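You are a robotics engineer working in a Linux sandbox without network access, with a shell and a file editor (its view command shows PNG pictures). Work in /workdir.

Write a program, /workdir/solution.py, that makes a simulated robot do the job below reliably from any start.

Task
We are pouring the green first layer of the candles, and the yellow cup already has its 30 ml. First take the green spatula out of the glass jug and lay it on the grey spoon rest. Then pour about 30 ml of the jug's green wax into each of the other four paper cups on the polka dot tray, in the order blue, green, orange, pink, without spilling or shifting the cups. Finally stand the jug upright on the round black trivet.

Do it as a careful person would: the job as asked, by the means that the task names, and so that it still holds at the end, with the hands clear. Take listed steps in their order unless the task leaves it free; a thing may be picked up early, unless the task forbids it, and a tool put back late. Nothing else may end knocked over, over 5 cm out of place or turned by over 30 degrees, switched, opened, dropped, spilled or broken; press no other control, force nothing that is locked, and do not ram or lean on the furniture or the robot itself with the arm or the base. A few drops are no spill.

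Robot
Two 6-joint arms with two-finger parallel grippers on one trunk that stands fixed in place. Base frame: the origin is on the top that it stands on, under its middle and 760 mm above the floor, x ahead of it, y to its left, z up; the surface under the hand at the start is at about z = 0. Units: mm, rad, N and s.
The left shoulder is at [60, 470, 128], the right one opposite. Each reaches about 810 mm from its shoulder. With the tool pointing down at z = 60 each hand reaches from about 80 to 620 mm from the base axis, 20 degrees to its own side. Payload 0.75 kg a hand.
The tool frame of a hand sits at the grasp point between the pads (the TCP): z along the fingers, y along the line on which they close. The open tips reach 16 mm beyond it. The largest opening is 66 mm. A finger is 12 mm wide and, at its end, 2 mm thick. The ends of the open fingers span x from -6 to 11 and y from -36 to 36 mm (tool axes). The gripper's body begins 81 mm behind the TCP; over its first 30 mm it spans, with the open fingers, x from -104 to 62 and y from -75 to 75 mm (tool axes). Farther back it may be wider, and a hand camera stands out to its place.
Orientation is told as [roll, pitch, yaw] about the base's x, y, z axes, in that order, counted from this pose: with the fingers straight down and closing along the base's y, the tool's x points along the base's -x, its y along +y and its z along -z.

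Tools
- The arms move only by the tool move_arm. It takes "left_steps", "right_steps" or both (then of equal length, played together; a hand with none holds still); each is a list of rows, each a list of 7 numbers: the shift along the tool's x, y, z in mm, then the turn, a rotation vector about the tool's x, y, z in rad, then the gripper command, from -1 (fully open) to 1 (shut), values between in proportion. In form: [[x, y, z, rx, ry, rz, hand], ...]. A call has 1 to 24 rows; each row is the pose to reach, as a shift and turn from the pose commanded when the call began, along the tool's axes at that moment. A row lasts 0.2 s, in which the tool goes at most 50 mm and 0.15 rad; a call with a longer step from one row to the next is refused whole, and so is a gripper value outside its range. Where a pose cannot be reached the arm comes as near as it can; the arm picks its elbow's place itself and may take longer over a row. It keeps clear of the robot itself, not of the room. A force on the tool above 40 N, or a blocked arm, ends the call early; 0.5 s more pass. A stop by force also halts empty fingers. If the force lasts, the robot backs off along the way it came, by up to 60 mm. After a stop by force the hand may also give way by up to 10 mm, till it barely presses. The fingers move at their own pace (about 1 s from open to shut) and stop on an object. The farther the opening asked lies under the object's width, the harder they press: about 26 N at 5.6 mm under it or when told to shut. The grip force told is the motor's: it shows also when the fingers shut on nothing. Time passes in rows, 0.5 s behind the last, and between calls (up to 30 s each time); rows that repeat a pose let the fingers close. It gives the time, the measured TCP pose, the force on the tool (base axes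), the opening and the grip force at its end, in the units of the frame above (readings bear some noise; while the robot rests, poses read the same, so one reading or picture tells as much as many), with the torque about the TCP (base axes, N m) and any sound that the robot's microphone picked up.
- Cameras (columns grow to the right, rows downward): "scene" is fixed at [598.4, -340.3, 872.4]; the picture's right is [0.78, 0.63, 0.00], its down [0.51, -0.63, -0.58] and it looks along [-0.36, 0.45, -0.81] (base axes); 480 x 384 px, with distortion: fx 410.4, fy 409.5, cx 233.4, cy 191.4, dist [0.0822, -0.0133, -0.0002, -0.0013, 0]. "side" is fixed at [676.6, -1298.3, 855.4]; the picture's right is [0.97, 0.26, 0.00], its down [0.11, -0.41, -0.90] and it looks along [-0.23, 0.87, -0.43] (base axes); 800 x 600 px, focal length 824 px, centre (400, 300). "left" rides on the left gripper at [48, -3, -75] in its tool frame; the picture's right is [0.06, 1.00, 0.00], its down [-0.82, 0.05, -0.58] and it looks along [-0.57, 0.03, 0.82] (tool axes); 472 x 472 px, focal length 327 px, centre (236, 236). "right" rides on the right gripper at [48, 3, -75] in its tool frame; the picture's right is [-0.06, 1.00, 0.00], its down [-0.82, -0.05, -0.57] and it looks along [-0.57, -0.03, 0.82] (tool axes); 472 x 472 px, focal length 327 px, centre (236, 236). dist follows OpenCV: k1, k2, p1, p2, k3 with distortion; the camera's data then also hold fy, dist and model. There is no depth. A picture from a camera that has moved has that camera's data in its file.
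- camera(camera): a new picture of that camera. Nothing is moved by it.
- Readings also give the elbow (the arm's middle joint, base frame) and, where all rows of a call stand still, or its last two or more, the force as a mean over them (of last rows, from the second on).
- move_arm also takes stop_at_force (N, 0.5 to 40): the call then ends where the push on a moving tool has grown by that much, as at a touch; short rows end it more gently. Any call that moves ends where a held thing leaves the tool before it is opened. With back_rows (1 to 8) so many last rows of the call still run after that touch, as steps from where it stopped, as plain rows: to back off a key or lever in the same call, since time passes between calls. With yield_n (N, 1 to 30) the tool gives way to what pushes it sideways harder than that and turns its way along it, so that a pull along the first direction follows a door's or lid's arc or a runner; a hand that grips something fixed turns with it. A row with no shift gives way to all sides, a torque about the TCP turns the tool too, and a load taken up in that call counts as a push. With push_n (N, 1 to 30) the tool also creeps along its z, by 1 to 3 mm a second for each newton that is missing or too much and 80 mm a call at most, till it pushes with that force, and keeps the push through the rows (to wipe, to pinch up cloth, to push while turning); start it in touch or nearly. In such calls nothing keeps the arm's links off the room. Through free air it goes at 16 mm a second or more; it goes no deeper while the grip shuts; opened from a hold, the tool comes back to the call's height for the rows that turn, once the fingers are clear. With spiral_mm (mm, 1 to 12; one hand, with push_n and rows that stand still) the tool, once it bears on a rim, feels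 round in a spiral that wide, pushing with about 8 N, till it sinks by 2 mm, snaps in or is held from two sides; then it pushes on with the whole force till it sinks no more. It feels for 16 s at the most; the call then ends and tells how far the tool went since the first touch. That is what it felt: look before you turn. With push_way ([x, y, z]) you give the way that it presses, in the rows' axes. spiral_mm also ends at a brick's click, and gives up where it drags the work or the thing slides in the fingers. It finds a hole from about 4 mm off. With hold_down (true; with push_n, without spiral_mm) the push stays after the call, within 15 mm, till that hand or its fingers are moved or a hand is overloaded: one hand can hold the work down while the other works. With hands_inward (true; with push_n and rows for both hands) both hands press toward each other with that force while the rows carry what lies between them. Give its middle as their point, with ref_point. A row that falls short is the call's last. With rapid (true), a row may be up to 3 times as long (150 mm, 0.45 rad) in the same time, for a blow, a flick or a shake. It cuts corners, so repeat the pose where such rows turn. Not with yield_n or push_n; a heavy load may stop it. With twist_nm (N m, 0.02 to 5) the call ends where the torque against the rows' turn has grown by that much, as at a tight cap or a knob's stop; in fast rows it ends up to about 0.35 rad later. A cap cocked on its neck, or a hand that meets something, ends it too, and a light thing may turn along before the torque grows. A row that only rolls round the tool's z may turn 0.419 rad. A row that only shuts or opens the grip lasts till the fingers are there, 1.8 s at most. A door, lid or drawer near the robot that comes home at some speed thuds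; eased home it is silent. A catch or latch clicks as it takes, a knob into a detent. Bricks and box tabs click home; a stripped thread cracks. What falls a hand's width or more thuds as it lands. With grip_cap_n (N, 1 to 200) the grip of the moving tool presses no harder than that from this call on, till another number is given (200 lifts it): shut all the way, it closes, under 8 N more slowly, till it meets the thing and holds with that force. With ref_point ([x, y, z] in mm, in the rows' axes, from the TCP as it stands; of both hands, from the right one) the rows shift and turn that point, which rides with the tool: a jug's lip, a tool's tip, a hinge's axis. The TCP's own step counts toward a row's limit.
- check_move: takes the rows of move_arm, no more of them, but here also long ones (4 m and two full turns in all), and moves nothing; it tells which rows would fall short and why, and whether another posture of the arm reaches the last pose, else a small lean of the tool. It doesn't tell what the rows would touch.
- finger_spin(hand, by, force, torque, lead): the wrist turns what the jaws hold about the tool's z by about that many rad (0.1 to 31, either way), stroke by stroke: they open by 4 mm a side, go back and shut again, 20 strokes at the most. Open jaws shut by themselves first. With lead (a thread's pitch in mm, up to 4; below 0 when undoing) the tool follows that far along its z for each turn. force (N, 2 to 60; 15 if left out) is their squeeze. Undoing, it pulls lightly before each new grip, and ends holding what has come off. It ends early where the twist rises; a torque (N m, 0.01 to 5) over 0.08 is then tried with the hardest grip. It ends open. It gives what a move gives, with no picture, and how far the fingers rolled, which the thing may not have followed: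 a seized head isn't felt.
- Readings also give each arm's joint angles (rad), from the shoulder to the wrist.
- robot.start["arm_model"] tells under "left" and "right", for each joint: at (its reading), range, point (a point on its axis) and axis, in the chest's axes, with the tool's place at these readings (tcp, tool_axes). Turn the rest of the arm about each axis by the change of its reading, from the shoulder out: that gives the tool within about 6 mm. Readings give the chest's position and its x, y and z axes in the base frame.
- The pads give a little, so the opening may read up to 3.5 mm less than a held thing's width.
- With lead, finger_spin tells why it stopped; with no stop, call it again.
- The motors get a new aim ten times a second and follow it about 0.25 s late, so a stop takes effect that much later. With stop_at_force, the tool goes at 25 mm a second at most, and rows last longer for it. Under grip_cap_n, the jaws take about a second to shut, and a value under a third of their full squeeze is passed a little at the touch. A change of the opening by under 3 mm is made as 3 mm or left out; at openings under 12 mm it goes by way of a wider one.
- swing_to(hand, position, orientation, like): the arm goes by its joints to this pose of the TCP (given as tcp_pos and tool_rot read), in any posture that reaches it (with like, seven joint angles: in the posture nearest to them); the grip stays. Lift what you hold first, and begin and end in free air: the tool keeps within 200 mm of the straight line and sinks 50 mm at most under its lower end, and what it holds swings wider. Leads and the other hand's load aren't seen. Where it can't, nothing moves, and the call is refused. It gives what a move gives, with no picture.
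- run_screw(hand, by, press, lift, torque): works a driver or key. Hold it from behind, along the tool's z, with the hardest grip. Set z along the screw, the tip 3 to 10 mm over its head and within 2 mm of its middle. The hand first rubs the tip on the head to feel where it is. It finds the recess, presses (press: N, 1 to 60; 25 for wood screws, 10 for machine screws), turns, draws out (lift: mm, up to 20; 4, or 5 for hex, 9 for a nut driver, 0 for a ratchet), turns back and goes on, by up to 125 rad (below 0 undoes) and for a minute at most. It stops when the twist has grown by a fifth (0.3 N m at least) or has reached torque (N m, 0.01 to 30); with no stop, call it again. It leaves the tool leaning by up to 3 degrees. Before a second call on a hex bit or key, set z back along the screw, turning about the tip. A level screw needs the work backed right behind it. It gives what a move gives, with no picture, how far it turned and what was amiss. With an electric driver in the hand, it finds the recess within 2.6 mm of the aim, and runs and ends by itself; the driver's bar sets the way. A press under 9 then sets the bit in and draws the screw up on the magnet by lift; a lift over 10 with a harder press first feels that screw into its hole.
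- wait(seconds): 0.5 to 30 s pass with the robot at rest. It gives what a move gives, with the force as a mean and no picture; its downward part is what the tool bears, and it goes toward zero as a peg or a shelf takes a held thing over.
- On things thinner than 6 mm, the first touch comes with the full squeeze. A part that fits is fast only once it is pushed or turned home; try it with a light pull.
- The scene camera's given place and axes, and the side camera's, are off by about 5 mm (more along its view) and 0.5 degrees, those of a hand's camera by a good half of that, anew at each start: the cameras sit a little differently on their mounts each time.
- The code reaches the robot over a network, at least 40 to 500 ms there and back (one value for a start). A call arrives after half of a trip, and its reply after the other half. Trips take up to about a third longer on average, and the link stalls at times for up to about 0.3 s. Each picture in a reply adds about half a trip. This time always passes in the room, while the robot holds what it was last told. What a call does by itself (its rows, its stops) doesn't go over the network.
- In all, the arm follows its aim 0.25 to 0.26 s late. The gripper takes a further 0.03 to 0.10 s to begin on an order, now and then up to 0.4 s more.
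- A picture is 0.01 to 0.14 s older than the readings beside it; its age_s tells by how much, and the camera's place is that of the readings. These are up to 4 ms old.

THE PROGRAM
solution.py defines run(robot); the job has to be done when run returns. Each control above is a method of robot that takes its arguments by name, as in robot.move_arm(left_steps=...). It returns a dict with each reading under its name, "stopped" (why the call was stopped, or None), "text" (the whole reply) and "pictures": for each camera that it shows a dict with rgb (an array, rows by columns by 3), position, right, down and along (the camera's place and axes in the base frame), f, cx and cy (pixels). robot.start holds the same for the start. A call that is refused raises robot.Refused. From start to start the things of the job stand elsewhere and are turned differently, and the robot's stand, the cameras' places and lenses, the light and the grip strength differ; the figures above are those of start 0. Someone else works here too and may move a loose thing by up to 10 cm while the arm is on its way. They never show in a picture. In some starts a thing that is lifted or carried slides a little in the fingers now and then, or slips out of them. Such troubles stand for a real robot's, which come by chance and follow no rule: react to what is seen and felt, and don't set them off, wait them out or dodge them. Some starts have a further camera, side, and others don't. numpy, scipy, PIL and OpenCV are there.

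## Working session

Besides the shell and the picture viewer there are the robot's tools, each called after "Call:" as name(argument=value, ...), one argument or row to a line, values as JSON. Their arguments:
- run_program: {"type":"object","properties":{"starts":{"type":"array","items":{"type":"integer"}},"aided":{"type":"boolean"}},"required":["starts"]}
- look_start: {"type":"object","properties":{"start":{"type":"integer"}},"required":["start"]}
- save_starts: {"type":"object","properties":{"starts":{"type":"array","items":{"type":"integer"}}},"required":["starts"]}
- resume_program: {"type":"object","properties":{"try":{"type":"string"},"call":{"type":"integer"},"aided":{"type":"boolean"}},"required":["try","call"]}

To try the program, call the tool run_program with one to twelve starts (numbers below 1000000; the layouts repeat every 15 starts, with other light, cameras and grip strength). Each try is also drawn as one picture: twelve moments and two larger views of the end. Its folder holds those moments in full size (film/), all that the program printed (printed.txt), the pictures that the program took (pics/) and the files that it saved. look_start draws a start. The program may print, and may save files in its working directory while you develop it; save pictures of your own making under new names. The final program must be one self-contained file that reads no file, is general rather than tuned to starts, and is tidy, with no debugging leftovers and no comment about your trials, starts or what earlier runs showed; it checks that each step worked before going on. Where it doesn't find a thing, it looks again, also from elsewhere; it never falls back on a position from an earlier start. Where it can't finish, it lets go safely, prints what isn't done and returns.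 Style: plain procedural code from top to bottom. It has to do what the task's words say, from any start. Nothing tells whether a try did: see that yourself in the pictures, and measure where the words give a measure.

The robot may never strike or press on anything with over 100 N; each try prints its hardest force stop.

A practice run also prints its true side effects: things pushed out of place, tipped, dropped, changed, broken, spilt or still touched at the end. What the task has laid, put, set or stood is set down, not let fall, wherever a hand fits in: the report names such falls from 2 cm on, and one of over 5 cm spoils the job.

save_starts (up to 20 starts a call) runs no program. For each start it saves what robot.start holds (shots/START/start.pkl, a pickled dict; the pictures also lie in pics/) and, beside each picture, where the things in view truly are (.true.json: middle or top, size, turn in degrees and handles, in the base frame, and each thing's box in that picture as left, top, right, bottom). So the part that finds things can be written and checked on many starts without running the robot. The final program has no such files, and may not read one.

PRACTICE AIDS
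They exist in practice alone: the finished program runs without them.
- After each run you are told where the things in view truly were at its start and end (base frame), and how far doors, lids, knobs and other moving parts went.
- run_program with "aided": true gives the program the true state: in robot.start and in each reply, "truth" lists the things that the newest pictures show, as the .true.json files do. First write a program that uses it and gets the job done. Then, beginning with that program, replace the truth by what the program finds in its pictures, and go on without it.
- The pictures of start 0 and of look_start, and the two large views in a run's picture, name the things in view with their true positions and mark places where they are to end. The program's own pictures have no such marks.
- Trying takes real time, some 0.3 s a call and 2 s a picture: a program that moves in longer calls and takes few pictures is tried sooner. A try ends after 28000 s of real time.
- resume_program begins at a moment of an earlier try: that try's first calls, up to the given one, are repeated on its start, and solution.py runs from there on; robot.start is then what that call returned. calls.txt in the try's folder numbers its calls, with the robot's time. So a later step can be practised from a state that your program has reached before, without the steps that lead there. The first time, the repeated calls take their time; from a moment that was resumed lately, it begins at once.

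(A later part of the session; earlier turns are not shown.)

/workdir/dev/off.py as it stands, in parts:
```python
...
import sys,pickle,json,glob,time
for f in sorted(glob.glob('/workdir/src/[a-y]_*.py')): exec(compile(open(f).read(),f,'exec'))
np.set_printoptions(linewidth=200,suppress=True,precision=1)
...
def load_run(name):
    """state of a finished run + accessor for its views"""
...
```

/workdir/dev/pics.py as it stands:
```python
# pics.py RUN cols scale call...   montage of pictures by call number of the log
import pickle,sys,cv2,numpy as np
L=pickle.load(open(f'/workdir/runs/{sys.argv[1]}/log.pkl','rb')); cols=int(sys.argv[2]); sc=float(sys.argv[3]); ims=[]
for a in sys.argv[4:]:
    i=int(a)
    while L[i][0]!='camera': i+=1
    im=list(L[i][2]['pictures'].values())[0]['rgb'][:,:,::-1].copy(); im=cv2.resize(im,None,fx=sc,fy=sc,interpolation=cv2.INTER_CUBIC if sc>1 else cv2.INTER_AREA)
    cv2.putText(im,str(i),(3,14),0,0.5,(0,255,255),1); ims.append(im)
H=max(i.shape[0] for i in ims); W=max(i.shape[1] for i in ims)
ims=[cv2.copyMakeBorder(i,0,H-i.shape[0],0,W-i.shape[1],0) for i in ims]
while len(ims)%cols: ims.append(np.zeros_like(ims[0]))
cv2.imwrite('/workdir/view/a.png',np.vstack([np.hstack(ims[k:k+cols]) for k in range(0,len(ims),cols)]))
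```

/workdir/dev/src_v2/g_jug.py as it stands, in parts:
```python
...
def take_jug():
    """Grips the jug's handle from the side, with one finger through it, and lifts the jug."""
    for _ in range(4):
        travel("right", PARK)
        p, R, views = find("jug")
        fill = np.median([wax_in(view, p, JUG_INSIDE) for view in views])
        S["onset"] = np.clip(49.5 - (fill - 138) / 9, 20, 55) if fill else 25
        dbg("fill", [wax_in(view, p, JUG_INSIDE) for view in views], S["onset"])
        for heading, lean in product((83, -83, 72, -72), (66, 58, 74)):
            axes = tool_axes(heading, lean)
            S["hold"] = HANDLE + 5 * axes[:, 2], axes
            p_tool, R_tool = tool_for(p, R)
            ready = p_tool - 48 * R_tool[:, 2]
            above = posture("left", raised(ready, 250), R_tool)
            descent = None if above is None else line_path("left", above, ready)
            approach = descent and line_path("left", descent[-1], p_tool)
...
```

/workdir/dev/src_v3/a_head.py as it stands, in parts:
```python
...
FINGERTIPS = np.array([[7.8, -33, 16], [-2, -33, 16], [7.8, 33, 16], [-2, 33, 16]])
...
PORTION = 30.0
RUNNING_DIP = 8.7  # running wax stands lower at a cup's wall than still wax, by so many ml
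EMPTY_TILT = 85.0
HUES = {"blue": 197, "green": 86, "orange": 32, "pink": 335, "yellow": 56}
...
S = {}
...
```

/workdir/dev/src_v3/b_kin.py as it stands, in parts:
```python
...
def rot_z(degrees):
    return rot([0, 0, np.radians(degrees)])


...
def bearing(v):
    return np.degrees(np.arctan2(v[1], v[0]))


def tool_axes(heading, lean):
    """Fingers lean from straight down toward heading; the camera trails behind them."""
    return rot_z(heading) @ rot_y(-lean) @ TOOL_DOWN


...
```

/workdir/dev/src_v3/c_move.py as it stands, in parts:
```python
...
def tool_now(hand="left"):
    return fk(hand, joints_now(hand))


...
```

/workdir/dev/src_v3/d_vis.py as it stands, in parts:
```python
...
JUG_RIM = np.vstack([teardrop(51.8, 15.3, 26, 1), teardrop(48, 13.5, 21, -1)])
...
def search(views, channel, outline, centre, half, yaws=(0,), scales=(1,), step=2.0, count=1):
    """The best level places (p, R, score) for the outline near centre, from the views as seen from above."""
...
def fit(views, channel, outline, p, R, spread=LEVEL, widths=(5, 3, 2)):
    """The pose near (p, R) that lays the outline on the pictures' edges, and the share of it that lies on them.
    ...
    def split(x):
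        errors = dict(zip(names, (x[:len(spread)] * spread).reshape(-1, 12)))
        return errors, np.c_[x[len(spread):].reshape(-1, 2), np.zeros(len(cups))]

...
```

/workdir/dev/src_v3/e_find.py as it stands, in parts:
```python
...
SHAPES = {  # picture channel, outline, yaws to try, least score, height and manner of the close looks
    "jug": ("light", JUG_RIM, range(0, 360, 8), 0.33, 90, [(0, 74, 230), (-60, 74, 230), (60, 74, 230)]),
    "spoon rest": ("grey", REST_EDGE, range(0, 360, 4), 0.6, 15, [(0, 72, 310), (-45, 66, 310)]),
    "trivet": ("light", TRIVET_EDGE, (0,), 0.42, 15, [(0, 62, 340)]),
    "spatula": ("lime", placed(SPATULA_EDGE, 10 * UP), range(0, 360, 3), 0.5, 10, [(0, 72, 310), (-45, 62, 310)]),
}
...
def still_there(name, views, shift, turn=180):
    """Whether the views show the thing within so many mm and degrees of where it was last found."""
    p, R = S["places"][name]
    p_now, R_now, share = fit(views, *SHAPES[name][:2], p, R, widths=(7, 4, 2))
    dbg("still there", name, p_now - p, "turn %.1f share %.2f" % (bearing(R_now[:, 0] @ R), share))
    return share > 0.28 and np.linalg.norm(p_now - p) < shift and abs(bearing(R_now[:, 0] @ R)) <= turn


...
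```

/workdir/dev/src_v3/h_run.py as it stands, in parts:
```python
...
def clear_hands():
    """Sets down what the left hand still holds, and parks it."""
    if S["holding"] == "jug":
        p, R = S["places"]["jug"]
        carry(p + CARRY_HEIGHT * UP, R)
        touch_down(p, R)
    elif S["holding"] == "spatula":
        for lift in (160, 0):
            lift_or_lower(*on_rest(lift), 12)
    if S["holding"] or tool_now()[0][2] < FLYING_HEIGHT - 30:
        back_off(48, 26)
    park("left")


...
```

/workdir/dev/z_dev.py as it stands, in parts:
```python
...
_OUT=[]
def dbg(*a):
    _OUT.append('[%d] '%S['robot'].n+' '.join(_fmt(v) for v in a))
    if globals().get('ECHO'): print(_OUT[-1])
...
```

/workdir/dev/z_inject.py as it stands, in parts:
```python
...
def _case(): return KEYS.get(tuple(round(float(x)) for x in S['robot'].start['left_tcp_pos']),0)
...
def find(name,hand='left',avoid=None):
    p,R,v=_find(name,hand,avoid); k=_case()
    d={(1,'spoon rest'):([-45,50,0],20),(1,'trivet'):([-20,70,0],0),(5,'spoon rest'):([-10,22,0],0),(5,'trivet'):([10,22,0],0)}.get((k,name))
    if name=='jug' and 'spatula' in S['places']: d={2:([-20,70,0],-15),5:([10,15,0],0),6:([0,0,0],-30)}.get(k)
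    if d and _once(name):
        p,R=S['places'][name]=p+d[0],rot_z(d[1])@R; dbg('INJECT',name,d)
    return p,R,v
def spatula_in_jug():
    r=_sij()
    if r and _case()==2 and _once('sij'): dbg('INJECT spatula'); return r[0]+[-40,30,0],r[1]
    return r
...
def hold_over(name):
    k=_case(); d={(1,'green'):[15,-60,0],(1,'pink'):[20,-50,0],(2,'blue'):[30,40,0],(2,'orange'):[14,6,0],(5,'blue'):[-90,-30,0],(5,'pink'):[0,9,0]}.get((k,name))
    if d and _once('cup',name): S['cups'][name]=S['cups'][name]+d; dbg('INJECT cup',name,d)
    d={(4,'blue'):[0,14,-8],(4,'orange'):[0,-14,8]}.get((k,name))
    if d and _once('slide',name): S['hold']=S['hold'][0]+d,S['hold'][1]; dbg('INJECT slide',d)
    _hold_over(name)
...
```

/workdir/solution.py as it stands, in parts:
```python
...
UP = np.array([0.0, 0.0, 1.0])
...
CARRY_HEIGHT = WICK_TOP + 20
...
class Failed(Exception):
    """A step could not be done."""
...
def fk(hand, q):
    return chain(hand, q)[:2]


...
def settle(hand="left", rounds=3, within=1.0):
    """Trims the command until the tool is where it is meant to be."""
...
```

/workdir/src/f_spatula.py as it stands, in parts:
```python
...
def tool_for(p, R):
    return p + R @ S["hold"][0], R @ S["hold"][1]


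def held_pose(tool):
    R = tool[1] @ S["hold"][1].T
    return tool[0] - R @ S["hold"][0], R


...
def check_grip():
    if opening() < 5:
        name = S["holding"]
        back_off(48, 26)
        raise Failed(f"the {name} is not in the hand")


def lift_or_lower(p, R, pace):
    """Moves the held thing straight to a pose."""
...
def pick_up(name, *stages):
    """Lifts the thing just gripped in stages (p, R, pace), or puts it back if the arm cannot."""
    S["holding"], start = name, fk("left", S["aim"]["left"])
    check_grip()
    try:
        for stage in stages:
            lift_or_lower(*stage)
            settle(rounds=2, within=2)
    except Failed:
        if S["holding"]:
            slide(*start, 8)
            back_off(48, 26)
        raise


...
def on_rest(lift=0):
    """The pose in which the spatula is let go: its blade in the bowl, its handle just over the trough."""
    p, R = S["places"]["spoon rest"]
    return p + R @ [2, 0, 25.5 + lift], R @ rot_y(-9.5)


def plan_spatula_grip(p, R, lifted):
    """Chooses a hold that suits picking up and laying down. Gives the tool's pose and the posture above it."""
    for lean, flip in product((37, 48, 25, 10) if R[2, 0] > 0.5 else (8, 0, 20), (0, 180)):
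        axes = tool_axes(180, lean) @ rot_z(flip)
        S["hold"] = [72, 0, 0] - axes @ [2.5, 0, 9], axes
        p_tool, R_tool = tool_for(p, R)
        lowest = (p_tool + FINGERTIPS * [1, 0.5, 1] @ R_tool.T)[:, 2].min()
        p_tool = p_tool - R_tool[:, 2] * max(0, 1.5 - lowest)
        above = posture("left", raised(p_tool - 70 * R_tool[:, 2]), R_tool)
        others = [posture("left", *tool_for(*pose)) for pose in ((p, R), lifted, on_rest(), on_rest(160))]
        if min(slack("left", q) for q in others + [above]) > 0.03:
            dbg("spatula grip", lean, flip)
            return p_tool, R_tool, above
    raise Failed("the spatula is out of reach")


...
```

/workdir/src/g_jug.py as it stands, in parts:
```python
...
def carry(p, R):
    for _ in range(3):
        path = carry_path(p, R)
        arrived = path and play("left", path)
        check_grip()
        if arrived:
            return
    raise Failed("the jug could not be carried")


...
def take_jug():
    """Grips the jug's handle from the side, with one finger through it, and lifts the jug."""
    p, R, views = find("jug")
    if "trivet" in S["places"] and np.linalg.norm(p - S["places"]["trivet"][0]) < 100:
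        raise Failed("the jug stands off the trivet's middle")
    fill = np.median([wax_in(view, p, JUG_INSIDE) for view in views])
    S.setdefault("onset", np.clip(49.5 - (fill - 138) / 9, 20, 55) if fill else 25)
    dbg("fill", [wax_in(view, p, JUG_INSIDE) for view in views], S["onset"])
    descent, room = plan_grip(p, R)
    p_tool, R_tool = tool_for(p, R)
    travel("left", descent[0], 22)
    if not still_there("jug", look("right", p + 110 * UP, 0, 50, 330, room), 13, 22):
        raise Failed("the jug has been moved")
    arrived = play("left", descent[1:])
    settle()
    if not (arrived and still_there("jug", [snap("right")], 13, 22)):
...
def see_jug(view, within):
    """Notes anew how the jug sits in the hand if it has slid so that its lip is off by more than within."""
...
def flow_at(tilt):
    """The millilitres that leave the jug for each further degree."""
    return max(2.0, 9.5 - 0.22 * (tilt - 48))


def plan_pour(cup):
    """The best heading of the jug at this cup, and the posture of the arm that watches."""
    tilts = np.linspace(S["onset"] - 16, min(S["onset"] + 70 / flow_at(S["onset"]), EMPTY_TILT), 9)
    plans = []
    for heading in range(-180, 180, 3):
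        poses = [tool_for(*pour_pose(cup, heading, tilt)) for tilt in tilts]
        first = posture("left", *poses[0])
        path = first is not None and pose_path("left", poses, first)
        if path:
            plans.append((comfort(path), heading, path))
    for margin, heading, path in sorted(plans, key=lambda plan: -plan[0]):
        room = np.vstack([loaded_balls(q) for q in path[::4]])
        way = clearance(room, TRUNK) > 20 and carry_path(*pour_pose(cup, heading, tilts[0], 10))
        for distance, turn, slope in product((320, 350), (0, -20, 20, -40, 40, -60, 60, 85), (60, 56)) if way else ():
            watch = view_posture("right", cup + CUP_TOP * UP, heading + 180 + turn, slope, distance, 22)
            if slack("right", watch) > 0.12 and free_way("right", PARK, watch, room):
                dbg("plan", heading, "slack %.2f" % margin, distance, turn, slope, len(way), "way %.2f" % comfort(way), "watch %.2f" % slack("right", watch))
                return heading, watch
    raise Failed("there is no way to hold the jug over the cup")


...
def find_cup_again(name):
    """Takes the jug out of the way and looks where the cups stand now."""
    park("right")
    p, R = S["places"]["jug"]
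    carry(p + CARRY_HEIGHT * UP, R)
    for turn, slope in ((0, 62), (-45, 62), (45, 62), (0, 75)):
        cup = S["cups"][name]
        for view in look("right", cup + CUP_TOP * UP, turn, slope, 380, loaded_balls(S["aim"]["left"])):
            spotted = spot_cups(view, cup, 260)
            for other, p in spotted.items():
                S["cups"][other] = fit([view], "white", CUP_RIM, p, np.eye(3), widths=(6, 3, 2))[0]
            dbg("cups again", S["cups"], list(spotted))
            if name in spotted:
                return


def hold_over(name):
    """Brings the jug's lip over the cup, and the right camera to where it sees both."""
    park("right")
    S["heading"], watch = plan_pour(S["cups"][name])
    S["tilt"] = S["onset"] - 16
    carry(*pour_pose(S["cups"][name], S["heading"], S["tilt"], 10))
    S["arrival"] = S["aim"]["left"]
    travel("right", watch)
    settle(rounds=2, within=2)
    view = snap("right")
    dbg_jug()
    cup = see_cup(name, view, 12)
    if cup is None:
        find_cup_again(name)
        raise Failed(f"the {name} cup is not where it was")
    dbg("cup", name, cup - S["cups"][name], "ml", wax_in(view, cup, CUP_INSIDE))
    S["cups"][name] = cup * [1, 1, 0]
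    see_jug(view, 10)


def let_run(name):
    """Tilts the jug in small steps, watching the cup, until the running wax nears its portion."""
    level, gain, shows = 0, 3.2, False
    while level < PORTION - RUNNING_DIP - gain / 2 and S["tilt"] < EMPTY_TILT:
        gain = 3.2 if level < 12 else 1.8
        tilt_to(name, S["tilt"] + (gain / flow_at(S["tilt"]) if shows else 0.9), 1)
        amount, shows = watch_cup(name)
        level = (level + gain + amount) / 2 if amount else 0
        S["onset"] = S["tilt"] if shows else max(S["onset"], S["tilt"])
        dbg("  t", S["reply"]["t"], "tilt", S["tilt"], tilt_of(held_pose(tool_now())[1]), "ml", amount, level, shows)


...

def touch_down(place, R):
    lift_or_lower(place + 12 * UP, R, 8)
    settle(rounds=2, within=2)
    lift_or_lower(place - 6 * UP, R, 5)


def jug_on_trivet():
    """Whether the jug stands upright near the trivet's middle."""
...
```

```bash
cd /workdir; cp -r src dev/src_v4; python - <<'E'
def sub(f,a,b):
    t=open('/workdir/src/'+f).read(); assert t.count(a)==1,(f,a,t.count(a)); open('/workdir/src/'+f,'w').write(t.replace(a,b))
sub('e_find.py','''    p, R = S["places"][name]
    p_now, R_now, share = fit(views, *SHAPES[name][:2], p, R, widths=(7, 4, 2))
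''','''    (p, R), shape = S["places"][name], SHAPES[name][:2]
    nearby = search(views, *shape, p, 40, [bearing(R[:, 0])])[0][0]
    p_now, R_now, share = max((fit(views, *shape, guess, R, widths=(7, 4, 2)) for guess in (p, nearby)),
                              key=lambda found: found[2])
''')
sub('g_jug.py','''    S.setdefault("onset", np.clip(49.5 - (fill - 138) / 9, 20, 55) if fill else 25)
''','''    S["onset"] = np.clip(49.5 - (fill - 138) / 9, 20, 55) if fill else 25
''')
sub('g_jug.py','''    S["cups"][name] = cup * [1, 1, 0]
    see_jug(view, 10)
''','''    S["cups"][name] = cup * [1, 1, 0]
''')
sub('g_jug.py','''def plan_pour(cup):''','''def running_dip(tilt):
    """Running wax stands lower at a cup's wall than still wax, by about so many millilitres."""
    return 4.6 + 0.6 * flow_at(tilt)


def plan_pour(cup):''')
sub('g_jug.py','PORTION - RUNNING_DIP - gain / 2','PORTION - running_dip(S["tilt"]) - gain / 2')
sub('a_head.py','''RUNNING_DIP = 8.7  # running wax stands lower at a cup's wall than still wax, by so many ml
''','')
sub('f_spatula.py','''    for lean, flip in product((37, 48, 25, 10) if R[2, 0] > 0.5 else (8, 0, 20), (0, 180)):
        axes = tool_axes(180, lean) @ rot_z(flip)
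        S["hold"] = [72, 0, 0] - axes @ [2.5, 0, 9], axes
        p_tool, R_tool = tool_for(p, R)
        lowest = (p_tool + FINGERTIPS * [1, 0.5, 1] @ R_tool.T)[:, 2].min()
        p_tool = p_tool - R_tool[:, 2] * max(0, 1.5 - lowest)
''','''    leans, short = ((37, 48, 25, 10), 9) if R[2, 0] > 0.5 else ((8, 0, 20), 4)
    for lean, flip in product(leans, (0, 180)):
        axes = tool_axes(180, lean) @ rot_z(flip)
        S["hold"] = [72, 0, 0] - axes @ [2.5, 0, short], axes
        p_tool, R_tool = tool_for(p, R)
        lowest = (p_tool + FINGERTIPS * [1, 0.5, 1] @ R_tool.T)[:, 2].min()
        p_tool = p_tool - R_tool[:, 2] * max(0, -2.5 - lowest)
''')
E
cat > dev/k1.py <<'E'
exec(open('/workdir/dev/off.py').read()); import re; ECHO=False
rng=np.random.default_rng(1); res={}
for d in sorted(glob.glob('/workdir/runs/01[89]_*')):
    if d[-10:] in('019_start1','019_start2','019_start5'): continue
    log,V=load_run(d.split('/')[-1])
    for m in re.finditer(r'\[(\d+)\] still there ([a-z ]+) \[',open(d+'/dbg.txt').read()):
        v=V(int(m.group(1))); name=m.group(2); keep=S['places'][name]; lim={'jug':(13,22),'trivet':(15,),'spoon rest':(18,7)}[name]
        t=time.process_time(); ok=still_there(name,[v],*lim); res.setdefault((name,0),[]).append(ok); t=time.process_time()-t
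        if not ok: print(d[-8:],_OUT[-1])
        for dist in (22,30,45,70):
            S['places'][name]=keep[0]+rot_z(rng.uniform(0,360))@[dist,0,0],keep[1]; res.setdefault((name,dist),[]).append(still_there(name,[v],*lim))
        S['places'][name]=keep
print(t,{k:'%d/%d'%(sum(v),len(v)) for k,v in res.items()})
E
OMP_NUM_THREADS=1 python dev/k1.py
```

```text
0.10669582599999927 {('spoon rest', 0): '15/15', ('spoon rest', 22): '4/15', ('spoon rest', 30): '1/15', ('spoon rest', 45): '0/15', ('spoon rest', 70): '0/15', ('jug', 0): '18/18', ('jug', 22): '0/18', ('jug', 30): '0/18', ('jug', 45): '0/18', ('jug', 70): '0/18', ('trivet', 0): '30/30', ('trivet', 22): '3/30', ('trivet', 30): '0/30', ('trivet', 45): '0/30', ('trivet', 70): '1/30'}
```

```bash
cd /workdir; python - <<'E'
def sub(f,a,b):
    t=open('/workdir/'+f).read(); assert t.count(a)==1,(f,a,t.count(a)); open('/workdir/'+f,'w').write(t.replace(a,b))
sub('src/e_find.py','p, 40, [bearing','p, 110, [bearing')
sub('src/f_spatula.py','''    S["holding"], start = name, fk("left", S["aim"]["left"])
    check_grip()
''','''    start = fk("left", S["aim"]["left"])
    S["holding"], S["way up"] = name, (start, tool_for(*stages[-1][:2]))
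    check_grip()
''')
sub('src/h_run.py','''    """Sets down what the left hand still holds, and parks it."""
    if S["holding"] == "jug":
        p, R = S["places"]["jug"]
        carry(p + CARRY_HEIGHT * UP, R)
        touch_down(p, R)
    elif S["holding"] == "spatula":
        for lift in (160, 0):
            lift_or_lower(*on_rest(lift), 12)
''','''    """Puts back what the left hand still holds, and parks it."""
    if S["holding"]:
        low, high = S["way up"]
        carry(*held_pose(high))
        settle(rounds=2, within=2)
        lift_or_lower(*held_pose(low), 8)
        settle(rounds=1, within=2)
''')
sub('src/g_jug.py','''raise Failed("the jug could not be carried")''','''raise Failed(f"the {S['holding']} could not be carried")''')
sub('src/g_jug.py','''    p, R = S["places"]["jug"]
    carry(p + CARRY_HEIGHT * UP, R)
    for turn''','''    carry(*held_pose(S["way up"][1]))
    for turn''')
sub('src/g_jug.py','''def touch_down(place, R):
    lift_or_lower(place + 12 * UP, R, 8)
    settle(rounds=2, within=2)
    lift_or_lower(place - 6 * UP, R, 5)


''','')
sub('src/g_jug.py','''        touch_down(place, R)
''','''        lift_or_lower(place + 12 * UP, R, 8)
        settle(rounds=2, within=2)
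        lift_or_lower(place - 6 * UP, R, 5)
''')
t=open('dev/z_inject.py').read()
t=t.replace("d={2:([-20,70,0],-15),5:([10,15,0],0),6:([0,0,0],-30)}.get(k)","d={5:([10,15,0],0),1:([0,0,0],-30)}.get(k)").replace("(1,'spoon rest'):([-45,50,0],20),(1,'trivet'):([-20,70,0],0),","(1,'trivet'):([30,50,0],0),").replace("(1,'green'):[15,-60,0],(1,'pink'):[20,-50,0],","").replace("if r and _case()==2","if r and _case()==99")
t+='''
_plan_pour,_still=plan_pour,still_there
def plan_pour(cup):
    if _case()==4 and cup is S['cups']['orange']: raise Failed('injected')
    return _plan_pour(cup)
def still_there(name,*a):
    if _case()==2 and name=='spoon rest': return False
    return _still(name,*a)
'''
open('dev/z_inject.py','w').write(t)
E
OMP_NUM_THREADS=1 python dev/k1.py; dev/build.sh; cat dev/z_inject.py >> solution.py; python -c "compile(open('solution.py').read(),'s','exec')"
```

```text
0.0840724179999981 {('spoon rest', 0): '15/15', ('spoon rest', 22): '4/15', ('spoon rest', 30): '1/15', ('spoon rest', 45): '0/15', ('spoon rest', 70): '0/15', ('jug', 0): '18/18', ('jug', 22): '0/18', ('jug', 30): '0/18', ('jug', 45): '0/18', ('jug', 70): '0/18', ('trivet', 0): '30/30', ('trivet', 22): '3/30', ('trivet', 30): '0/30', ('trivet', 45): '0/30', ('trivet', 70): '0/30'}
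1328 solution.py
```

Call:
run_program(
  starts=[1,2,3,4,5,6],
)

```text
start 1: the program ran to its end; ended at 532 s after 357 calls; force stops 0; side effects: none; picture: runs/020_start1/film.png
truly, at the start (base frame, mm): silicone spatula middle [447.0, 195.0, 94.0], turned 73.0 degrees; spoon rest middle [260.0, 270.0, 15.0], turned -90.0 degrees; glass measuring jug middle [448.0, 171.0, 49.0], turned -132.0 degrees; wicked paper cup middle [333.0, -59.0, 44.0], turned 35.0 degrees; wicked paper cup middle [246.0, -58.0, 44.0], turned -50.0 degrees; wicked paper cup middle [285.0, 60.0, 44.0], turned 8.0 degrees; wicked paper cup middle [391.0, 28.0, 44.0], turned 20.0 degrees; trivet top [580.0, 40.0, 18.0], turned -90.0 degrees; steel wax pitcher middle [363.0, -576.0, 48.0], turned 60.0 degrees; candle wick middle [304.0, 37.0, 76.0]; craft stick middle [332.0, 415.0, 1.0], turned -66.0 degrees; craft stick middle [262.0, 419.0, 1.0], turned -88.0 degrees; left hot plate heat dial middle [473.0, -545.0, 43.0], turned to 210.0 degrees (shut 210.0, open 0.0); craft stick middle [232.0, 424.0, 1.0], turned -91.0 degrees; craft stick middle [287.0, 447.0, 1.0], turned -81.0 degrees; craft stick middle [247.0, 441.0, 1.0], turned -90.0 degrees
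truly, at the end (base frame, mm): silicone spatula middle [263.0, 273.0, 18.0], turned 90.0 degrees; spoon rest middle [265.0, 270.0, 15.0], turned -92.0 degrees; glass measuring jug middle [592.0, 62.0, 67.0], turned -96.0 degrees; wicked paper cup middle [324.0, -71.0, 44.0], turned 35.0 degrees; wicked paper cup middle [238.0, -71.0, 44.0], turned -50.0 degrees; wicked paper cup middle [276.0, 48.0, 44.0], turned 8.0 degrees; wicked paper cup middle [382.0, 16.0, 44.0], turned 20.0 degrees; trivet top [580.0, 40.0, 18.0], turned -90.0 degrees; steel wax pitcher middle [363.0, -576.0, 48.0], turned 60.0 degrees; craft stick middle [332.0, 415.0, 1.0], turned -66.0 degrees; steel wax pitcher middle [477.0, 456.0, 48.0], turned 10.0 degrees; craft stick middle [287.0, 447.0, 1.0], turned -81.0 degrees; craft stick middle [263.0, 419.0, 1.0], turned -87.0 degrees; left hot plate heat dial middle [473.0, -545.0, 43.0], turned to 210.0 degrees (shut 210.0, open 0.0); craft stick middle [247.0, 441.0, 1.0], turned -90.0 degrees; craft stick middle [232.0, 424.0, 1.0], turned -91.0 degrees
truly, parts that move: left hot plate heat dial turns from 210 (shut) to 0 (open) degrees: 210 at the start, 210 to 210 on the way, 210 at the end
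blue cup: 30 ml
green cup: 28 ml
orange cup: 32 ml
pink cup: 29 ml

start 2: the program ran to its end; ended at 282 s after 127 calls; force stops 0; side effects: none; picture: runs/020_start2/film.png
truly, at the start (base frame, mm): silicone spatula middle [447.0, 195.0, 94.0], turned 73.0 degrees; spoon rest middle [260.0, 270.0, 15.0], turned -90.0 degrees; glass measuring jug middle [448.0, 171.0, 49.0], turned -132.0 degrees; wicked paper cup middle [333.0, -59.0, 44.0], turned 35.0 degrees; wicked paper cup middle [246.0, -58.0, 44.0], turned -50.0 degrees; wicked paper cup middle [283.0, 57.0, 44.0], turned -120.0 degrees; wicked paper cup middle [391.0, 28.0, 44.0], turned 20.0 degrees; trivet top [580.0, 40.0, 18.0], turned -90.0 degrees; candle wick middle [348.0, -32.0, 80.0]; candle wick middle [218.0, -66.0, 68.0]; candle wick middle [347.0, -146.0, 82.0]; candle wick middle [385.0, -8.0, 77.0]; candle wick middle [253.0, 56.0, 76.0]; wicked paper cup middle [317.0, -149.0, 44.0], turned -65.0 degrees; polka dot tray middle [303.0, -29.0, 20.0], turned -112.0 degrees; craft stick middle [332.0, 415.0, 1.0], turned -66.0 degrees
truly, at the end (base frame, mm): silicone spatula middle [449.0, 193.0, 93.0], turned 74.0 degrees; spoon rest middle [260.0, 270.0, 15.0], turned -90.0 degrees; glass measuring jug middle [448.0, 171.0, 49.0], turned -132.0 degrees; wicked paper cup middle [333.0, -59.0, 44.0], turned 35.0 degrees; wicked paper cup middle [246.0, -58.0, 44.0], turned -50.0 degrees; wicked paper cup middle [283.0, 57.0, 44.0], turned -120.0 degrees; wicked paper cup middle [391.0, 28.0, 44.0], turned 20.0 degrees; trivet top [580.0, 40.0, 18.0], turned -90.0 degrees; steel wax pitcher middle [363.0, -576.0, 48.0], turned 60.0 degrees; craft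 stick middle [332.0, 415.0, 1.0], turned -66.0 degrees; craft stick middle [287.0, 447.0, 1.0], turned -81.0 degrees; steel wax pitcher middle [477.0, 456.0, 48.0], turned 10.0 degrees; craft stick middle [262.0, 419.0, 1.0], turned -88.0 degrees; left hot plate heat dial middle [473.0, -545.0, 43.0], turned to 210.0 degrees (shut 210.0, open 0.0); craft stick middle [247.0, 441.0, 1.0], turned -90.0 degrees; craft stick middle [233.0, 424.0, 1.0], turned -92.0 degrees
truly, parts that move: left hot plate heat dial turns from 210 (shut) to 0 (open) degrees: 210 at the start, 210 to 210 on the way, 210 at the end
Stopped, as the spoon rest has been moved. Not done: laying the spatula on the spoon rest; pouring into the blue cup; pouring into the green cup; pouring into the orange cup; pouring into the pink cup; standing the jug on the trivet
blue cup: 0 ml, not the 30 ml asked for
green cup: 0 ml, not the 30 ml asked for
orange cup: 0 ml, not the 30 ml asked for
pink cup: 0 ml, not the 30 ml asked for

start 3: the program ran to its end; ended at 622 s after 391 calls; force stops 2, the hardest at 50 N; side effects: none; picture: runs/020_start3/film.png
truly, at the start (base frame, mm): silicone spatula middle [447.0, 195.0, 94.0], turned 73.0 degrees; spoon rest middle [260.0, 270.0, 15.0], turned -90.0 degrees; glass measuring jug middle [448.0, 171.0, 49.0], turned -132.0 degrees; wicked paper cup middle [333.0, -59.0, 44.0], turned 35.0 degrees; wicked paper cup middle [246.0, -58.0, 44.0], turned -50.0 degrees; wicked paper cup middle [285.0, 64.0, 44.0], turned -12.0 degrees; wicked paper cup middle [391.0, 28.0, 44.0], turned 20.0 degrees; trivet top [580.0, 40.0, 18.0], turned -90.0 degrees; candle wick middle [348.0, -32.0, 80.0]; candle wick middle [218.0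, -66.0, 68.0]; candle wick middle [347.0, -146.0, 82.0]; candle wick middle [295.0, 36.0, 76.0]; candle wick middle [385.0, -8.0, 77.0]; wicked paper cup middle [317.0, -149.0, 44.0], turned -65.0 degrees; polka dot tray middle [303.0, -29.0, 20.0], turned -112.0 degrees; craft stick middle [332.0, 415.0, 1.0], turned -66.0 degrees
truly, at the end (base frame, mm): silicone spatula middle [259.0, 275.0, 17.0], turned 90.0 degrees; spoon rest middle [261.0, 270.0, 15.0], turned -91.0 degrees; glass measuring jug middle [583.0, 62.0, 67.0], turned -93.0 degrees; wicked paper cup middle [333.0, -59.0, 44.0], turned 35.0 degrees; wicked paper cup middle [246.0, -58.0, 44.0], turned -50.0 degrees; wicked paper cup middle [285.0, 64.0, 44.0], turned -12.0 degrees; wicked paper cup middle [391.0, 28.0, 44.0], turned 20.0 degrees; trivet top [580.0, 40.0, 18.0], turned -90.0 degrees; steel wax pitcher middle [363.0, -576.0, 48.0], turned 60.0 degrees; steel wax pitcher middle [477.0, 456.0, 48.0], turned 10.0 degrees; craft stick middle [307.0, 420.0, 1.0], turned -70.0 degrees; craft stick middle [283.0, 447.0, 1.0], turned -77.0 degrees; left hot plate heat dial middle [473.0, -545.0, 43.0], turned to 210.0 degrees (shut 210.0, open 0.0); craft stick middle [263.0, 419.0, 1.0], turned -87.0 degrees; craft stick middle [247.0, 441.0, 1.0], turned -90.0 degrees; craft stick middle [233.0, 424.0, 1.0], turned -92.0 degrees
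truly, parts that move: left hot plate heat dial turns from 210 (shut) to 0 (open) degrees: 210 at the start, 210 to 210 on the way, 210 at the end
blue cup: 28 ml
green cup: 29 ml
orange cup: 29 ml
pink cup: 30 ml

start 4: the program ran to its end; ended at 405 s after 206 calls; force stops 0; side effects: none; picture: runs/020_start4/film.png
truly, at the start (base frame, mm): silicone spatula middle [447.0, 195.0, 94.0], turned 73.0 degrees; spoon rest middle [260.0, 270.0, 15.0], turned -90.0 degrees; glass measuring jug middle [448.0, 171.0, 49.0], turned -132.0 degrees; wicked paper cup middle [333.0, -59.0, 44.0], turned 35.0 degrees; wicked paper cup middle [246.0, -58.0, 44.0], turned -50.0 degrees; wicked paper cup middle [282.0, 57.0, 44.0], turned 34.0 degrees; wicked paper cup middle [391.0, 28.0, 44.0], turned 20.0 degrees; trivet top [580.0, 40.0, 18.0], turned -90.0 degrees; candle wick middle [348.0, -32.0, 80.0]; candle wick middle [347.0, -146.0, 82.0]; candle wick middle [218.0, -66.0, 68.0]; candle wick middle [385.0, -8.0, 77.0]; candle wick middle [309.0, 45.0, 76.0]; wicked paper cup middle [317.0, -149.0, 44.0], turned -65.0 degrees; polka dot tray middle [303.0, -29.0, 20.0], turned -112.0 degrees; craft stick middle [332.0, 415.0, 1.0], turned -66.0 degrees
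truly, at the end (base frame, mm): silicone spatula middle [265.0, 274.0, 18.0], turned 91.0 degrees; spoon rest middle [264.0, 270.0, 15.0], turned -90.0 degrees; glass measuring jug middle [454.0, 177.0, 49.0], turned -131.0 degrees; wicked paper cup middle [333.0, -59.0, 44.0], turned 35.0 degrees; wicked paper cup middle [246.0, -58.0, 44.0], turned -50.0 degrees; wicked paper cup middle [282.0, 57.0, 44.0], turned 34.0 degrees; wicked paper cup middle [391.0, 28.0, 44.0], turned 20.0 degrees; trivet top [580.0, 40.0, 18.0], turned -90.0 degrees; steel wax pitcher middle [363.0, -576.0, 48.0], turned 60.0 degrees; steel wax pitcher middle [477.0, 456.0, 48.0], turned 10.0 degrees; craft stick middle [332.0, 415.0, 1.0], turned -66.0 degrees; craft stick middle [287.0, 447.0, 1.0], turned -81.0 degrees; craft stick middle [262.0, 419.0, 1.0], turned -88.0 degrees; left hot plate heat dial middle [473.0, -545.0, 43.0], turned to 210.0 degrees (shut 210.0, open 0.0); craft stick middle [247.0, 441.0, 1.0], turned -90.0 degrees; craft stick middle [233.0, 424.0, 1.0], turned -92.0 degrees
truly, parts that move: left hot plate heat dial turns from 210 (shut) to 0 (open) degrees: 210 at the start, 210 to 210 on the way, 210 at the end
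Stopped, as injected. Not done: pouring into the orange cup; pouring into the pink cup; standing the jug on the trivet
blue cup: 28 ml
green cup: 30 ml
orange cup: 0 ml, not the 30 ml asked for
pink cup: 0 ml, not the 30 ml asked for

start 5: the program ran to its end; ended at 509 s after 351 calls; force stops 0; side effects: none; picture: runs/020_start5/film.png
truly, at the start (base frame, mm): silicone spatula middle [447.0, 195.0, 94.0], turned 73.0 degrees; spoon rest middle [260.0, 270.0, 15.0], turned -90.0 degrees; glass measuring jug middle [448.0, 171.0, 49.0], turned -132.0 degrees; wicked paper cup middle [333.0, -59.0, 44.0], turned 35.0 degrees; wicked paper cup middle [246.0, -58.0, 44.0], turned -50.0 degrees; wicked paper cup middle [291.0, 54.0, 44.0], turned 1.0 degrees; wicked paper cup middle [391.0, 28.0, 44.0], turned 20.0 degrees; trivet top [580.0, 40.0, 18.0], turned -90.0 degrees; candle wick middle [348.0, -32.0, 80.0]; candle wick middle [218.0, -66.0, 68.0]; candle wick middle [347.0, -146.0, 82.0]; candle wick middle [307.0, 29.0, 76.0]; candle wick middle [385.0, -8.0, 77.0]; wicked paper cup middle [317.0, -149.0, 44.0], turned -65.0 degrees; polka dot tray middle [303.0, -29.0, 20.0], turned -112.0 degrees; craft stick middle [262.0, 419.0, 1.0], turned -88.0 degrees
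truly, at the end (base frame, mm): silicone spatula middle [261.0, 264.0, 18.0], turned 90.0 degrees; spoon rest middle [263.0, 270.0, 15.0], turned -89.0 degrees; glass measuring jug middle [585.0, 59.0, 67.0], turned -96.0 degrees; wicked paper cup middle [333.0, -59.0, 44.0], turned 35.0 degrees; wicked paper cup middle [246.0, -58.0, 44.0], turned -50.0 degrees; wicked paper cup middle [291.0, 54.0, 44.0], turned 1.0 degrees; wicked paper cup middle [391.0, 28.0, 44.0], turned 20.0 degrees; steel wax pitcher middle [363.0, -576.0, 48.0], turned 60.0 degrees; craft stick middle [332.0, 415.0, 1.0], turned -66.0 degrees; craft stick middle [287.0, 447.0, 1.0], turned -81.0 degrees; steel wax pitcher middle [477.0, 456.0, 48.0], turned 10.0 degrees; craft stick middle [262.0, 419.0, 1.0], turned -88.0 degrees; craft stick middle [247.0, 441.0, 1.0], turned -90.0 degrees; left hot plate heat dial middle [473.0, -545.0, 43.0], turned to 210.0 degrees (shut 210.0, open 0.0); craft stick middle [233.0, 424.0, 1.0], turned -92.0 degrees; craft stick middle [220.0, 435.0, 1.0], turned -92.0 degrees
truly, parts that move: left hot plate heat dial turns from 210 (shut) to 0 (open) degrees: 210 at the start, 210 to 210 on the way, 210 at the end
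blue cup: 32 ml
green cup: 29 ml
orange cup: 29 ml
pink cup: 29 ml

start 6: the program ran to its end; ended at 510 s after 386 calls; force stops 1, the hardest at 43 N; side effects: none; picture: runs/020_start6/film.png
truly, at the start (base frame, mm): silicone spatula middle [447.0, 195.0, 94.0], turned 73.0 degrees; spoon rest middle [260.0, 270.0, 15.0], turned -90.0 degrees; glass measuring jug middle [448.0, 171.0, 49.0], turned -132.0 degrees; wicked paper cup middle [333.0, -59.0, 44.0], turned 35.0 degrees; wicked paper cup middle [246.0, -58.0, 44.0], turned -50.0 degrees; wicked paper cup middle [283.0, 74.0, 44.0], turned 84.0 degrees; wicked paper cup middle [391.0, 28.0, 44.0], turned 20.0 degrees; trivet top [580.0, 40.0, 18.0], turned -90.0 degrees; candle wick middle [310.0, 87.0, 76.0]; candle wick middle [385.0, -8.0, 77.0]; candle wick middle [348.0, -31.0, 80.0]; steel wax pitcher middle [363.0, -576.0, 48.0], turned 60.0 degrees; left hot plate heat dial middle [473.0, -545.0, 43.0], turned to 210.0 degrees (shut 210.0, open 0.0); candle wick middle [218.0, -66.0, 68.0]; polka dot tray middle [303.0, -29.0, 20.0], turned -112.0 degrees; craft stick middle [332.0, 415.0, 1.0], turned -66.0 degrees
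truly, at the end (base frame, mm): silicone spatula middle [262.0, 269.0, 18.0], turned 90.0 degrees; spoon rest middle [264.0, 270.0, 15.0], turned -90.0 degrees; glass measuring jug middle [585.0, 59.0, 67.0], turned -95.0 degrees; wicked paper cup middle [333.0, -59.0, 44.0], turned 35.0 degrees; wicked paper cup middle [246.0, -58.0, 44.0], turned -50.0 degrees; wicked paper cup middle [283.0, 74.0, 44.0], turned 84.0 degrees; wicked paper cup middle [391.0, 28.0, 44.0], turned 20.0 degrees; trivet top [580.0, 40.0, 18.0], turned -90.0 degrees; steel wax pitcher middle [363.0, -576.0, 48.0], turned 60.0 degrees; craft stick middle [320.0, 416.0, 1.0], turned -65.0 degrees; steel wax pitcher middle [477.0, 456.0, 48.0], turned 10.0 degrees; craft stick middle [287.0, 447.0, 1.0], turned -81.0 degrees; craft stick middle [262.0, 419.0, 1.0], turned -88.0 degrees; left hot plate heat dial middle [473.0, -545.0, 43.0], turned to 210.0 degrees (shut 210.0, open 0.0); craft stick middle [247.0, 441.0, 1.0], turned -90.0 degrees; craft stick middle [232.0, 424.0, 1.0], turned -91.0 degrees
truly, parts that move: left hot plate heat dial turns from 210 (shut) to 0 (open) degrees: 210 at the start, 210 to 210 on the way, 210 at the end
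blue cup: 30 ml
green cup: 34 ml
orange cup: 31 ml
pink cup: 30 ml
```

```bash
cd /workdir; for s in 1 3 6; do echo == $s; grep -E "INJECT|FAILED|!!|REFUSED|standing|still there|cpu|spatula in|on rest|at spatula|spatula grip|gripped|cups again|\] cup |Trace|  found|\] grip" runs/020_start$s/dbg.txt | cut -c1-190 | head -32; done; python - <<'E'
exec(open('/workdir/dev/off.py').read())
for s,a,b in ((3,84,98),(6,106,120)):
    log,V=load_run(f'020_start{s}')
    for n in range(a,b):
        if log[n][0]=='camera': continue
        S['reply']=r=log[n][2]; p,R=tool_now(); print(s,n,len(log[n][1].get('left_steps',[])),p,(p+FINGERTIPS*[1,.25,1]@R.T)[:,2].min().round(1),r['left_gripper_width'],r['left_contact_force'],r['stopped'])
E
```

```text
== 1
[29] find spoon rest [266. 261.   0.] [264. 269.   0.] 92.0 score 0.79
[29]   found [263.  271.2   0. ] 90.2
[37]   found [437.3 157.2   0. ] -130.8
[39] spatula in jug [448.9 196.4  96.5] [14.6 51.2 84.6] share 0.81
[39] spatula grip 37 0
[43] at spatula [0.6 1.6 1.4] share 0.92
[50] gripped 17.5 [-0.5  0.9  0.5]
[59] still there spoon rest [-3.1 -8.6 -0. ] turn -0.0 share 0.61
[60] spatula in hand [-1.5 -2.4 -5.8] [6.9 0.3 0.3] share 0.98 17.5
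[75] on rest [-70.7  -0.3  17.7] [79.1  6.5 17.5] score 0.75 share 0.95
[82]   found [437.5 157.4   0. ] -130.8
[82] INJECT jug ((0 0 0) -30)
[82] grip 83 66
[86] still there jug [-2.  -1.5 -0. ] turn 11.4 share 0.52
[91] still there jug [15.2 12.2  0. ] turn 0.8 share 0.22
[92] FAILED pour (blue) the jug has been moved
[100]   found [421.3 133.1   0. ] -124.1
[100] grip 83 66
[104] still there jug [-1.8 -1.1 -0. ] turn -10.5 share 0.53
[109] still there jug [-2.3 -1.8 -0. ] turn 3.4 share 0.51
[113] gripped 9.9 [-1.  -1.7 -0.1]
[130] cups again blue:[327.  -70.7   0. ] green:[240.4 -71.3  -0. ] orange:[277.7  46.6   0. ] pink:[383.9  15.6   0. ] yellow:[ 320.  -148.6    0. ] (green blue pink orange)
[130] FAILED pour (blue) the blue cup is not where it was
[136] cup blue [-0.2  0.6  0.2] ml 0.0
[180] cup green [ 0.1 -0.1 -0.4] ml 0.0
[221] cup orange [-0.2  0.8 -0.4] ml 0.0
[267] cup pink [-0.3  1.1 -0. ] ml 0.0
[317]   found [585.6  44.8   0. ] -0.2
[317] INJECT trivet ((30 50 0) 0)
[323] still there trivet [-28.9 -49.5   0. ] turn -0.2 share 0.66
[325] FAILED stand_jug () the trivet has been moved
[329]   found [587.2  45.7   0. ] 0.0
== 3
[29] find spoon rest [260. 264.   0.] [258. 270.   0.] 92.0 score 0.81
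[29]   found [257.5 272.1   0. ] 89.8
[37]   found [432.3 155.8   0. ] -131.2
[39] spatula in jug [444.6 195.3  96.2] [15.  51.3 84.5] share 0.79
[39] spatula grip 37 0
[44] at spatula [0.4 1.2 2. ] share 0.98
[51] gripped 17.6 [-0.   0.8  1.1]
[55] INJECT drop
[58] !! move_arm None (heard: thud)
[66] FAILED move_spatula () the spatula is not in the hand
[70] find spoon rest [257.5 272.1   0. ] [257.5 270.1   0. ] 92.0 score 0.80
[70]   found [257.5 272.2   0. ] 89.8
[77]   found [432.7 155.9   0. ] -130.0
[79] spatula in jug [402.3 184.2  87. ] [-46.2  20.4  86.3] share 0.04
[84]   found [372.7 272.7  -0. ] 90.5
[84] spatula grip 8 0
[90] at spatula [0.1 1.2 2.6] share 1.00
[95] !! move_arm stopped in row 2 (left hand): the force on the tool passed its limit at 50 N (the readings are from after the stop); the commanded pose is now the measured one (stops so far
[96] !! move_arm None (stops so far: 1, the hardest at 50 N)
[96] gripped 17.6 [0.1 0.7 3.3]
[97] !! move_arm None (stops so far: 1, the hardest at 50 N)
[98] !! move_arm None (stops so far: 1, the hardest at 50 N)
[99] !! move_arm None (stops so far: 1, the hardest at 50 N)
[100] !! move_arm None (stops so far: 1, the hardest at 50 N)
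[101] !! move_arm None (stops so far: 1, the hardest at 50 N)
[101] FAILED move_spatula () the spatula is not in the hand
[102] !! move_arm None (stops so far: 1, the hardest at 50 N)
[104] !! move_arm None (stops so far: 1, the hardest at 50 N)
[105] find spoon rest [257.5 272.2   0. ] [257.5 270.2   0. ] 92.0 score 0.80
[105]   found [257.5 272.4   0. ] 89.8
[106] !! move_arm None (stops so far: 1, the hardest at 50 N)
[108] !! move_arm None (stops so far: 1, the hardest at 50 N)
== 6
[29] find spoon rest [746.  48.   0.] [742. -20.   0.] -80.0 score 0.36
[33] find spoon rest [209. -42.   0.] [205. -54.   0.] 84.0 score 0.37
[37] find spoon rest [270.   0.   0.] [204. -56.   0.] 84.0 score 0.37
[41] find spoon rest [510.   0.   0.] [526.  26.   0.] 168.0 score 0.38
[45] find spoon rest [270. 220.   0.] [264. 268.   0.] 88.0 score 0.71
[49] find spoon rest [264. 268.   0.] [262. 272.   0.] 88.0 score 0.79
[49]   found [261.9 272.8  -0. ] 89.2
[56]   found [435.8 156.3  -0. ] -132.3
[58] spatula in jug [449.4 195.4  92.3] [16.9 51.8 83.8] share 0.82
[58] spatula grip 37 0
[63] at spatula [-0.1  0.4  2.3] share 0.92
[71] gripped 17.4 [-0.3  0.8  2.7]
[75] INJECT drop
[87] FAILED move_spatula () the spatula is not in the hand
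[91] find spoon rest [261.9 272.8  -0. ] [261.9 272.8  -0. ] 88.0 score 0.79
[91]   found [262.  272.4  -0. ] 89.5
[98]   found [436.4 156.5  -0. ] -131.7
[100] spatula in jug [414.1 203.1  97.5] [-20.   42.1  88.5] share 0.06
[105]   found [344.4 281.6  -0. ] 81.1
[105] spatula grip 8 0
[110] at spatula [ 0.1 -0.7  1.1] share 1.00
[118] !! move_arm stopped in row 1 (left hand): the force on the tool passed its limit at 43 N (the readings are from after the stop); the commanded pose is now the measured one (stops so fa
[118] gripped 23.4 [-2.8  0.9  0.5]
[119] !! move_arm None (stops so far: 1, the hardest at 43 N)
[120] !! move_arm None (stops so far: 1, the hardest at 43 N)
[121] !! move_arm None (stops so far: 1, the hardest at 43 N)
[122] !! wait None (stops so far: 1, the hardest at 43 N)
[123] !! move_arm None (stops so far: 1, the hardest at 43 N)
[124] !! move_arm None (stops so far: 1, the hardest at 43 N)
[125] !! move_arm None (stops so far: 1, the hardest at 43 N)
[126] !! move_arm None (stops so far: 1, the hardest at 43 N)
[127] still there spoon rest [-0.5 -7.8 -0. ] turn 1.0 share 0.61
3 85 4 [369.6 356.  220.5] 202.9 66.0 [14.6, -4.8, 4.7] None
3 86 10 [369.6 356.7  90.2] 72.4 66.0 [1.5, 0.7, 7.4] None
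3 87 2 [366.2 355.7  85.2] 67.4 66.0 [2.3, 0.8, 6.9] None
3 88 2 [365.7 355.6  83.4] 65.6 66.0 [-5.2, 2.5, 1.2] None
3 89 2 [365.6 355.6  83.3] 65.5 66.0 [-4.9, 1.2, 2.0] None
3 91 7 [371.6 345.4  32. ] 14.3 44.0 [1.8, 0.5, 6.9] None
3 92 2 [370.4 345.8  30.2] 12.5 44.0 [1.1, -0.1, 6.7] None
3 93 4 [372.  345.   19.7] 2.0 44.5 [-0.6, 4.2, 19.0] None
3 94 2 [372.4 345.   19.6] 1.9 45.4 [-4.3, 7.0, 33.3] None
3 95 2 [372.1 345.   19.8] 2.1 44.9 [-1.5, 1.1, 7.9] stopped in row 2 (left hand): the force on the tool passed its limit at 50 N (the readings are from after the stop); the commanded pose is now the measured one
3 96 1 [372.2 344.5  19. ] 1.3 17.6 [-2.7, 2.2, 17.8] None
3 97 14 [370.  343.5 112.4] 95.0 4.0 [0.6, -0.6, -9.5] None
6 106 5 [351.1 363.4 228.7] 211.1 65.9 [-5.0, 0.5, 0.2] None
6 107 10 [354.9 361.2  90.7] 73.0 65.9 [2.1, -0.3, 6.5] None
6 108 2 [353.4 361.3  84.5] 66.9 65.9 [2.8, -0.9, 7.3] None
6 109 2 [353.1 361.8  83.9] 66.4 65.9 [0.3, 1.3, 4.6] None
6 111 7 [355.1 353.3  30.8] 13.3 44.0 [2.8, 1.1, 7.0] None
6 112 2 [354.2 352.4  29.6] 12.2 44.0 [-0.3, 0.5, 5.4] None
6 113 2 [354.4 351.8  29.6] 12.1 44.0 [2.9, -0.7, 6.6] None
6 114 2 [354.6 353.4  29. ] 11.5 44.0 [-6.3, 0.0, 1.4] None
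6 115 4 [357.7 352.5  16.6] -0.9 44.2 [1.9, 0.1, 9.2] None
6 116 2 [357.8 352.4  16.5] -1.0 44.2 [7.7, 3.9, 16.4] None
6 117 2 [357.7 352.2  16.4] -1.1 44.3 [9.0, 5.5, 19.2] None
6 118 1 [353.  351.6  15.9] -1.5 23.4 [1.1, -1.5, -2.1] stopped in row 1 (left hand): the force on the tool passed its limit at 43 N (the readings are from after the stop); the commanded pose is now the measured one
6 119 14 [351.8 353.7 116.5] 99.5 17.8 [0.3, 0.1, -11.2] None
```

```bash
cd /workdir; python dev/pics.py 020_start1 3 1.2 86 91 104; cp view/a.png view/b.png; cat > dev/k2.py <<'E'
exec(open('/workdir/dev/off.py').read()); import re; ECHO=False
for d in sorted(glob.glob('/workdir/runs/019_*')+glob.glob('/workdir/runs/020_start[356]')):
    log,V=load_run(d.split('/')[-1]); o=[]
    for m in list(re.finditer(r'\[(\d+)\] still there jug \[',open(d+'/dbg.txt').read()))[-2:]:
        v=V(int(m.group(1))); p,R=S['places']['jug']
        q,Rq,sc=search([v],'light',JUG_RIM,p,30,range(0,360,4))[0]
        sh=[fit([v],'light',JUG_RIM,p,rot_z(a)@R,widths=(7,4,2)) for a in (-40,-20,0,20,40)]
        o.append('search %4.0f | '%bearing(Rq[:,0]@R)+' '.join('%4.0f:%.2f'%(bearing(f[1][:,0]@R),f[2]) for f in sh))
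    print(d[-10:],*o,sep='   ')
E
python dev/k2.py
```

```text
019_start1   search  179 |  -44:0.46  -17:0.57   -3:0.54   12:0.53   36:0.47   search  -25 |  -44:0.45  -17:0.54   -2:0.53   12:0.49   37:0.44
019_start2   search  -24 |  -43:0.44  -18:0.58   -2:0.53   11:0.51   36:0.47   search  -24 |  -41:0.46  -18:0.54  -12:0.53   11:0.52   35:0.46
019_start3   search  178 |  -43:0.42  -18:0.53    0:0.51   13:0.46   34:0.46   search -126 |  -43:0.43  -16:0.51    2:0.50   14:0.44   34:0.44
019_start4   search  180 |  -43:0.46  -17:0.58    1:0.55   11:0.53   35:0.48   search -140 |  -41:0.46  -18:0.57   -2:0.54   11:0.52   36:0.47
019_start5   search  -25 |  -40:0.47  -19:0.55    2:0.54   12:0.51   34:0.48   search   -1 |  -35:0.47  -19:0.52    2:0.55   12:0.48   34:0.45
019_start6   search -180 |  -44:0.44  -17:0.53    2:0.52   17:0.45   34:0.45   search -140 |  -42:0.44  -16:0.54    2:0.52   15:0.46   35:0.45
020_start3   search  -22 |  -27:0.45  -19:0.53    2:0.52   13:0.47   34:0.46   search  -26 |  -29:0.47  -17:0.51    2:0.50   12:0.45   34:0.46
020_start5   search  -24 |  -32:0.45  -17:0.54    1:0.53   16:0.48   35:0.47   search  -24 |  -41:0.47  -19:0.55    3:0.51   13:0.49   35:0.45
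020_start6   search   55 |  -43:0.42  -18:0.53    3:0.47   13:0.47   33:0.43   search -141 |  -41:0.44  -18:0.52    4:0.47   15:0.45   35:0.43
```

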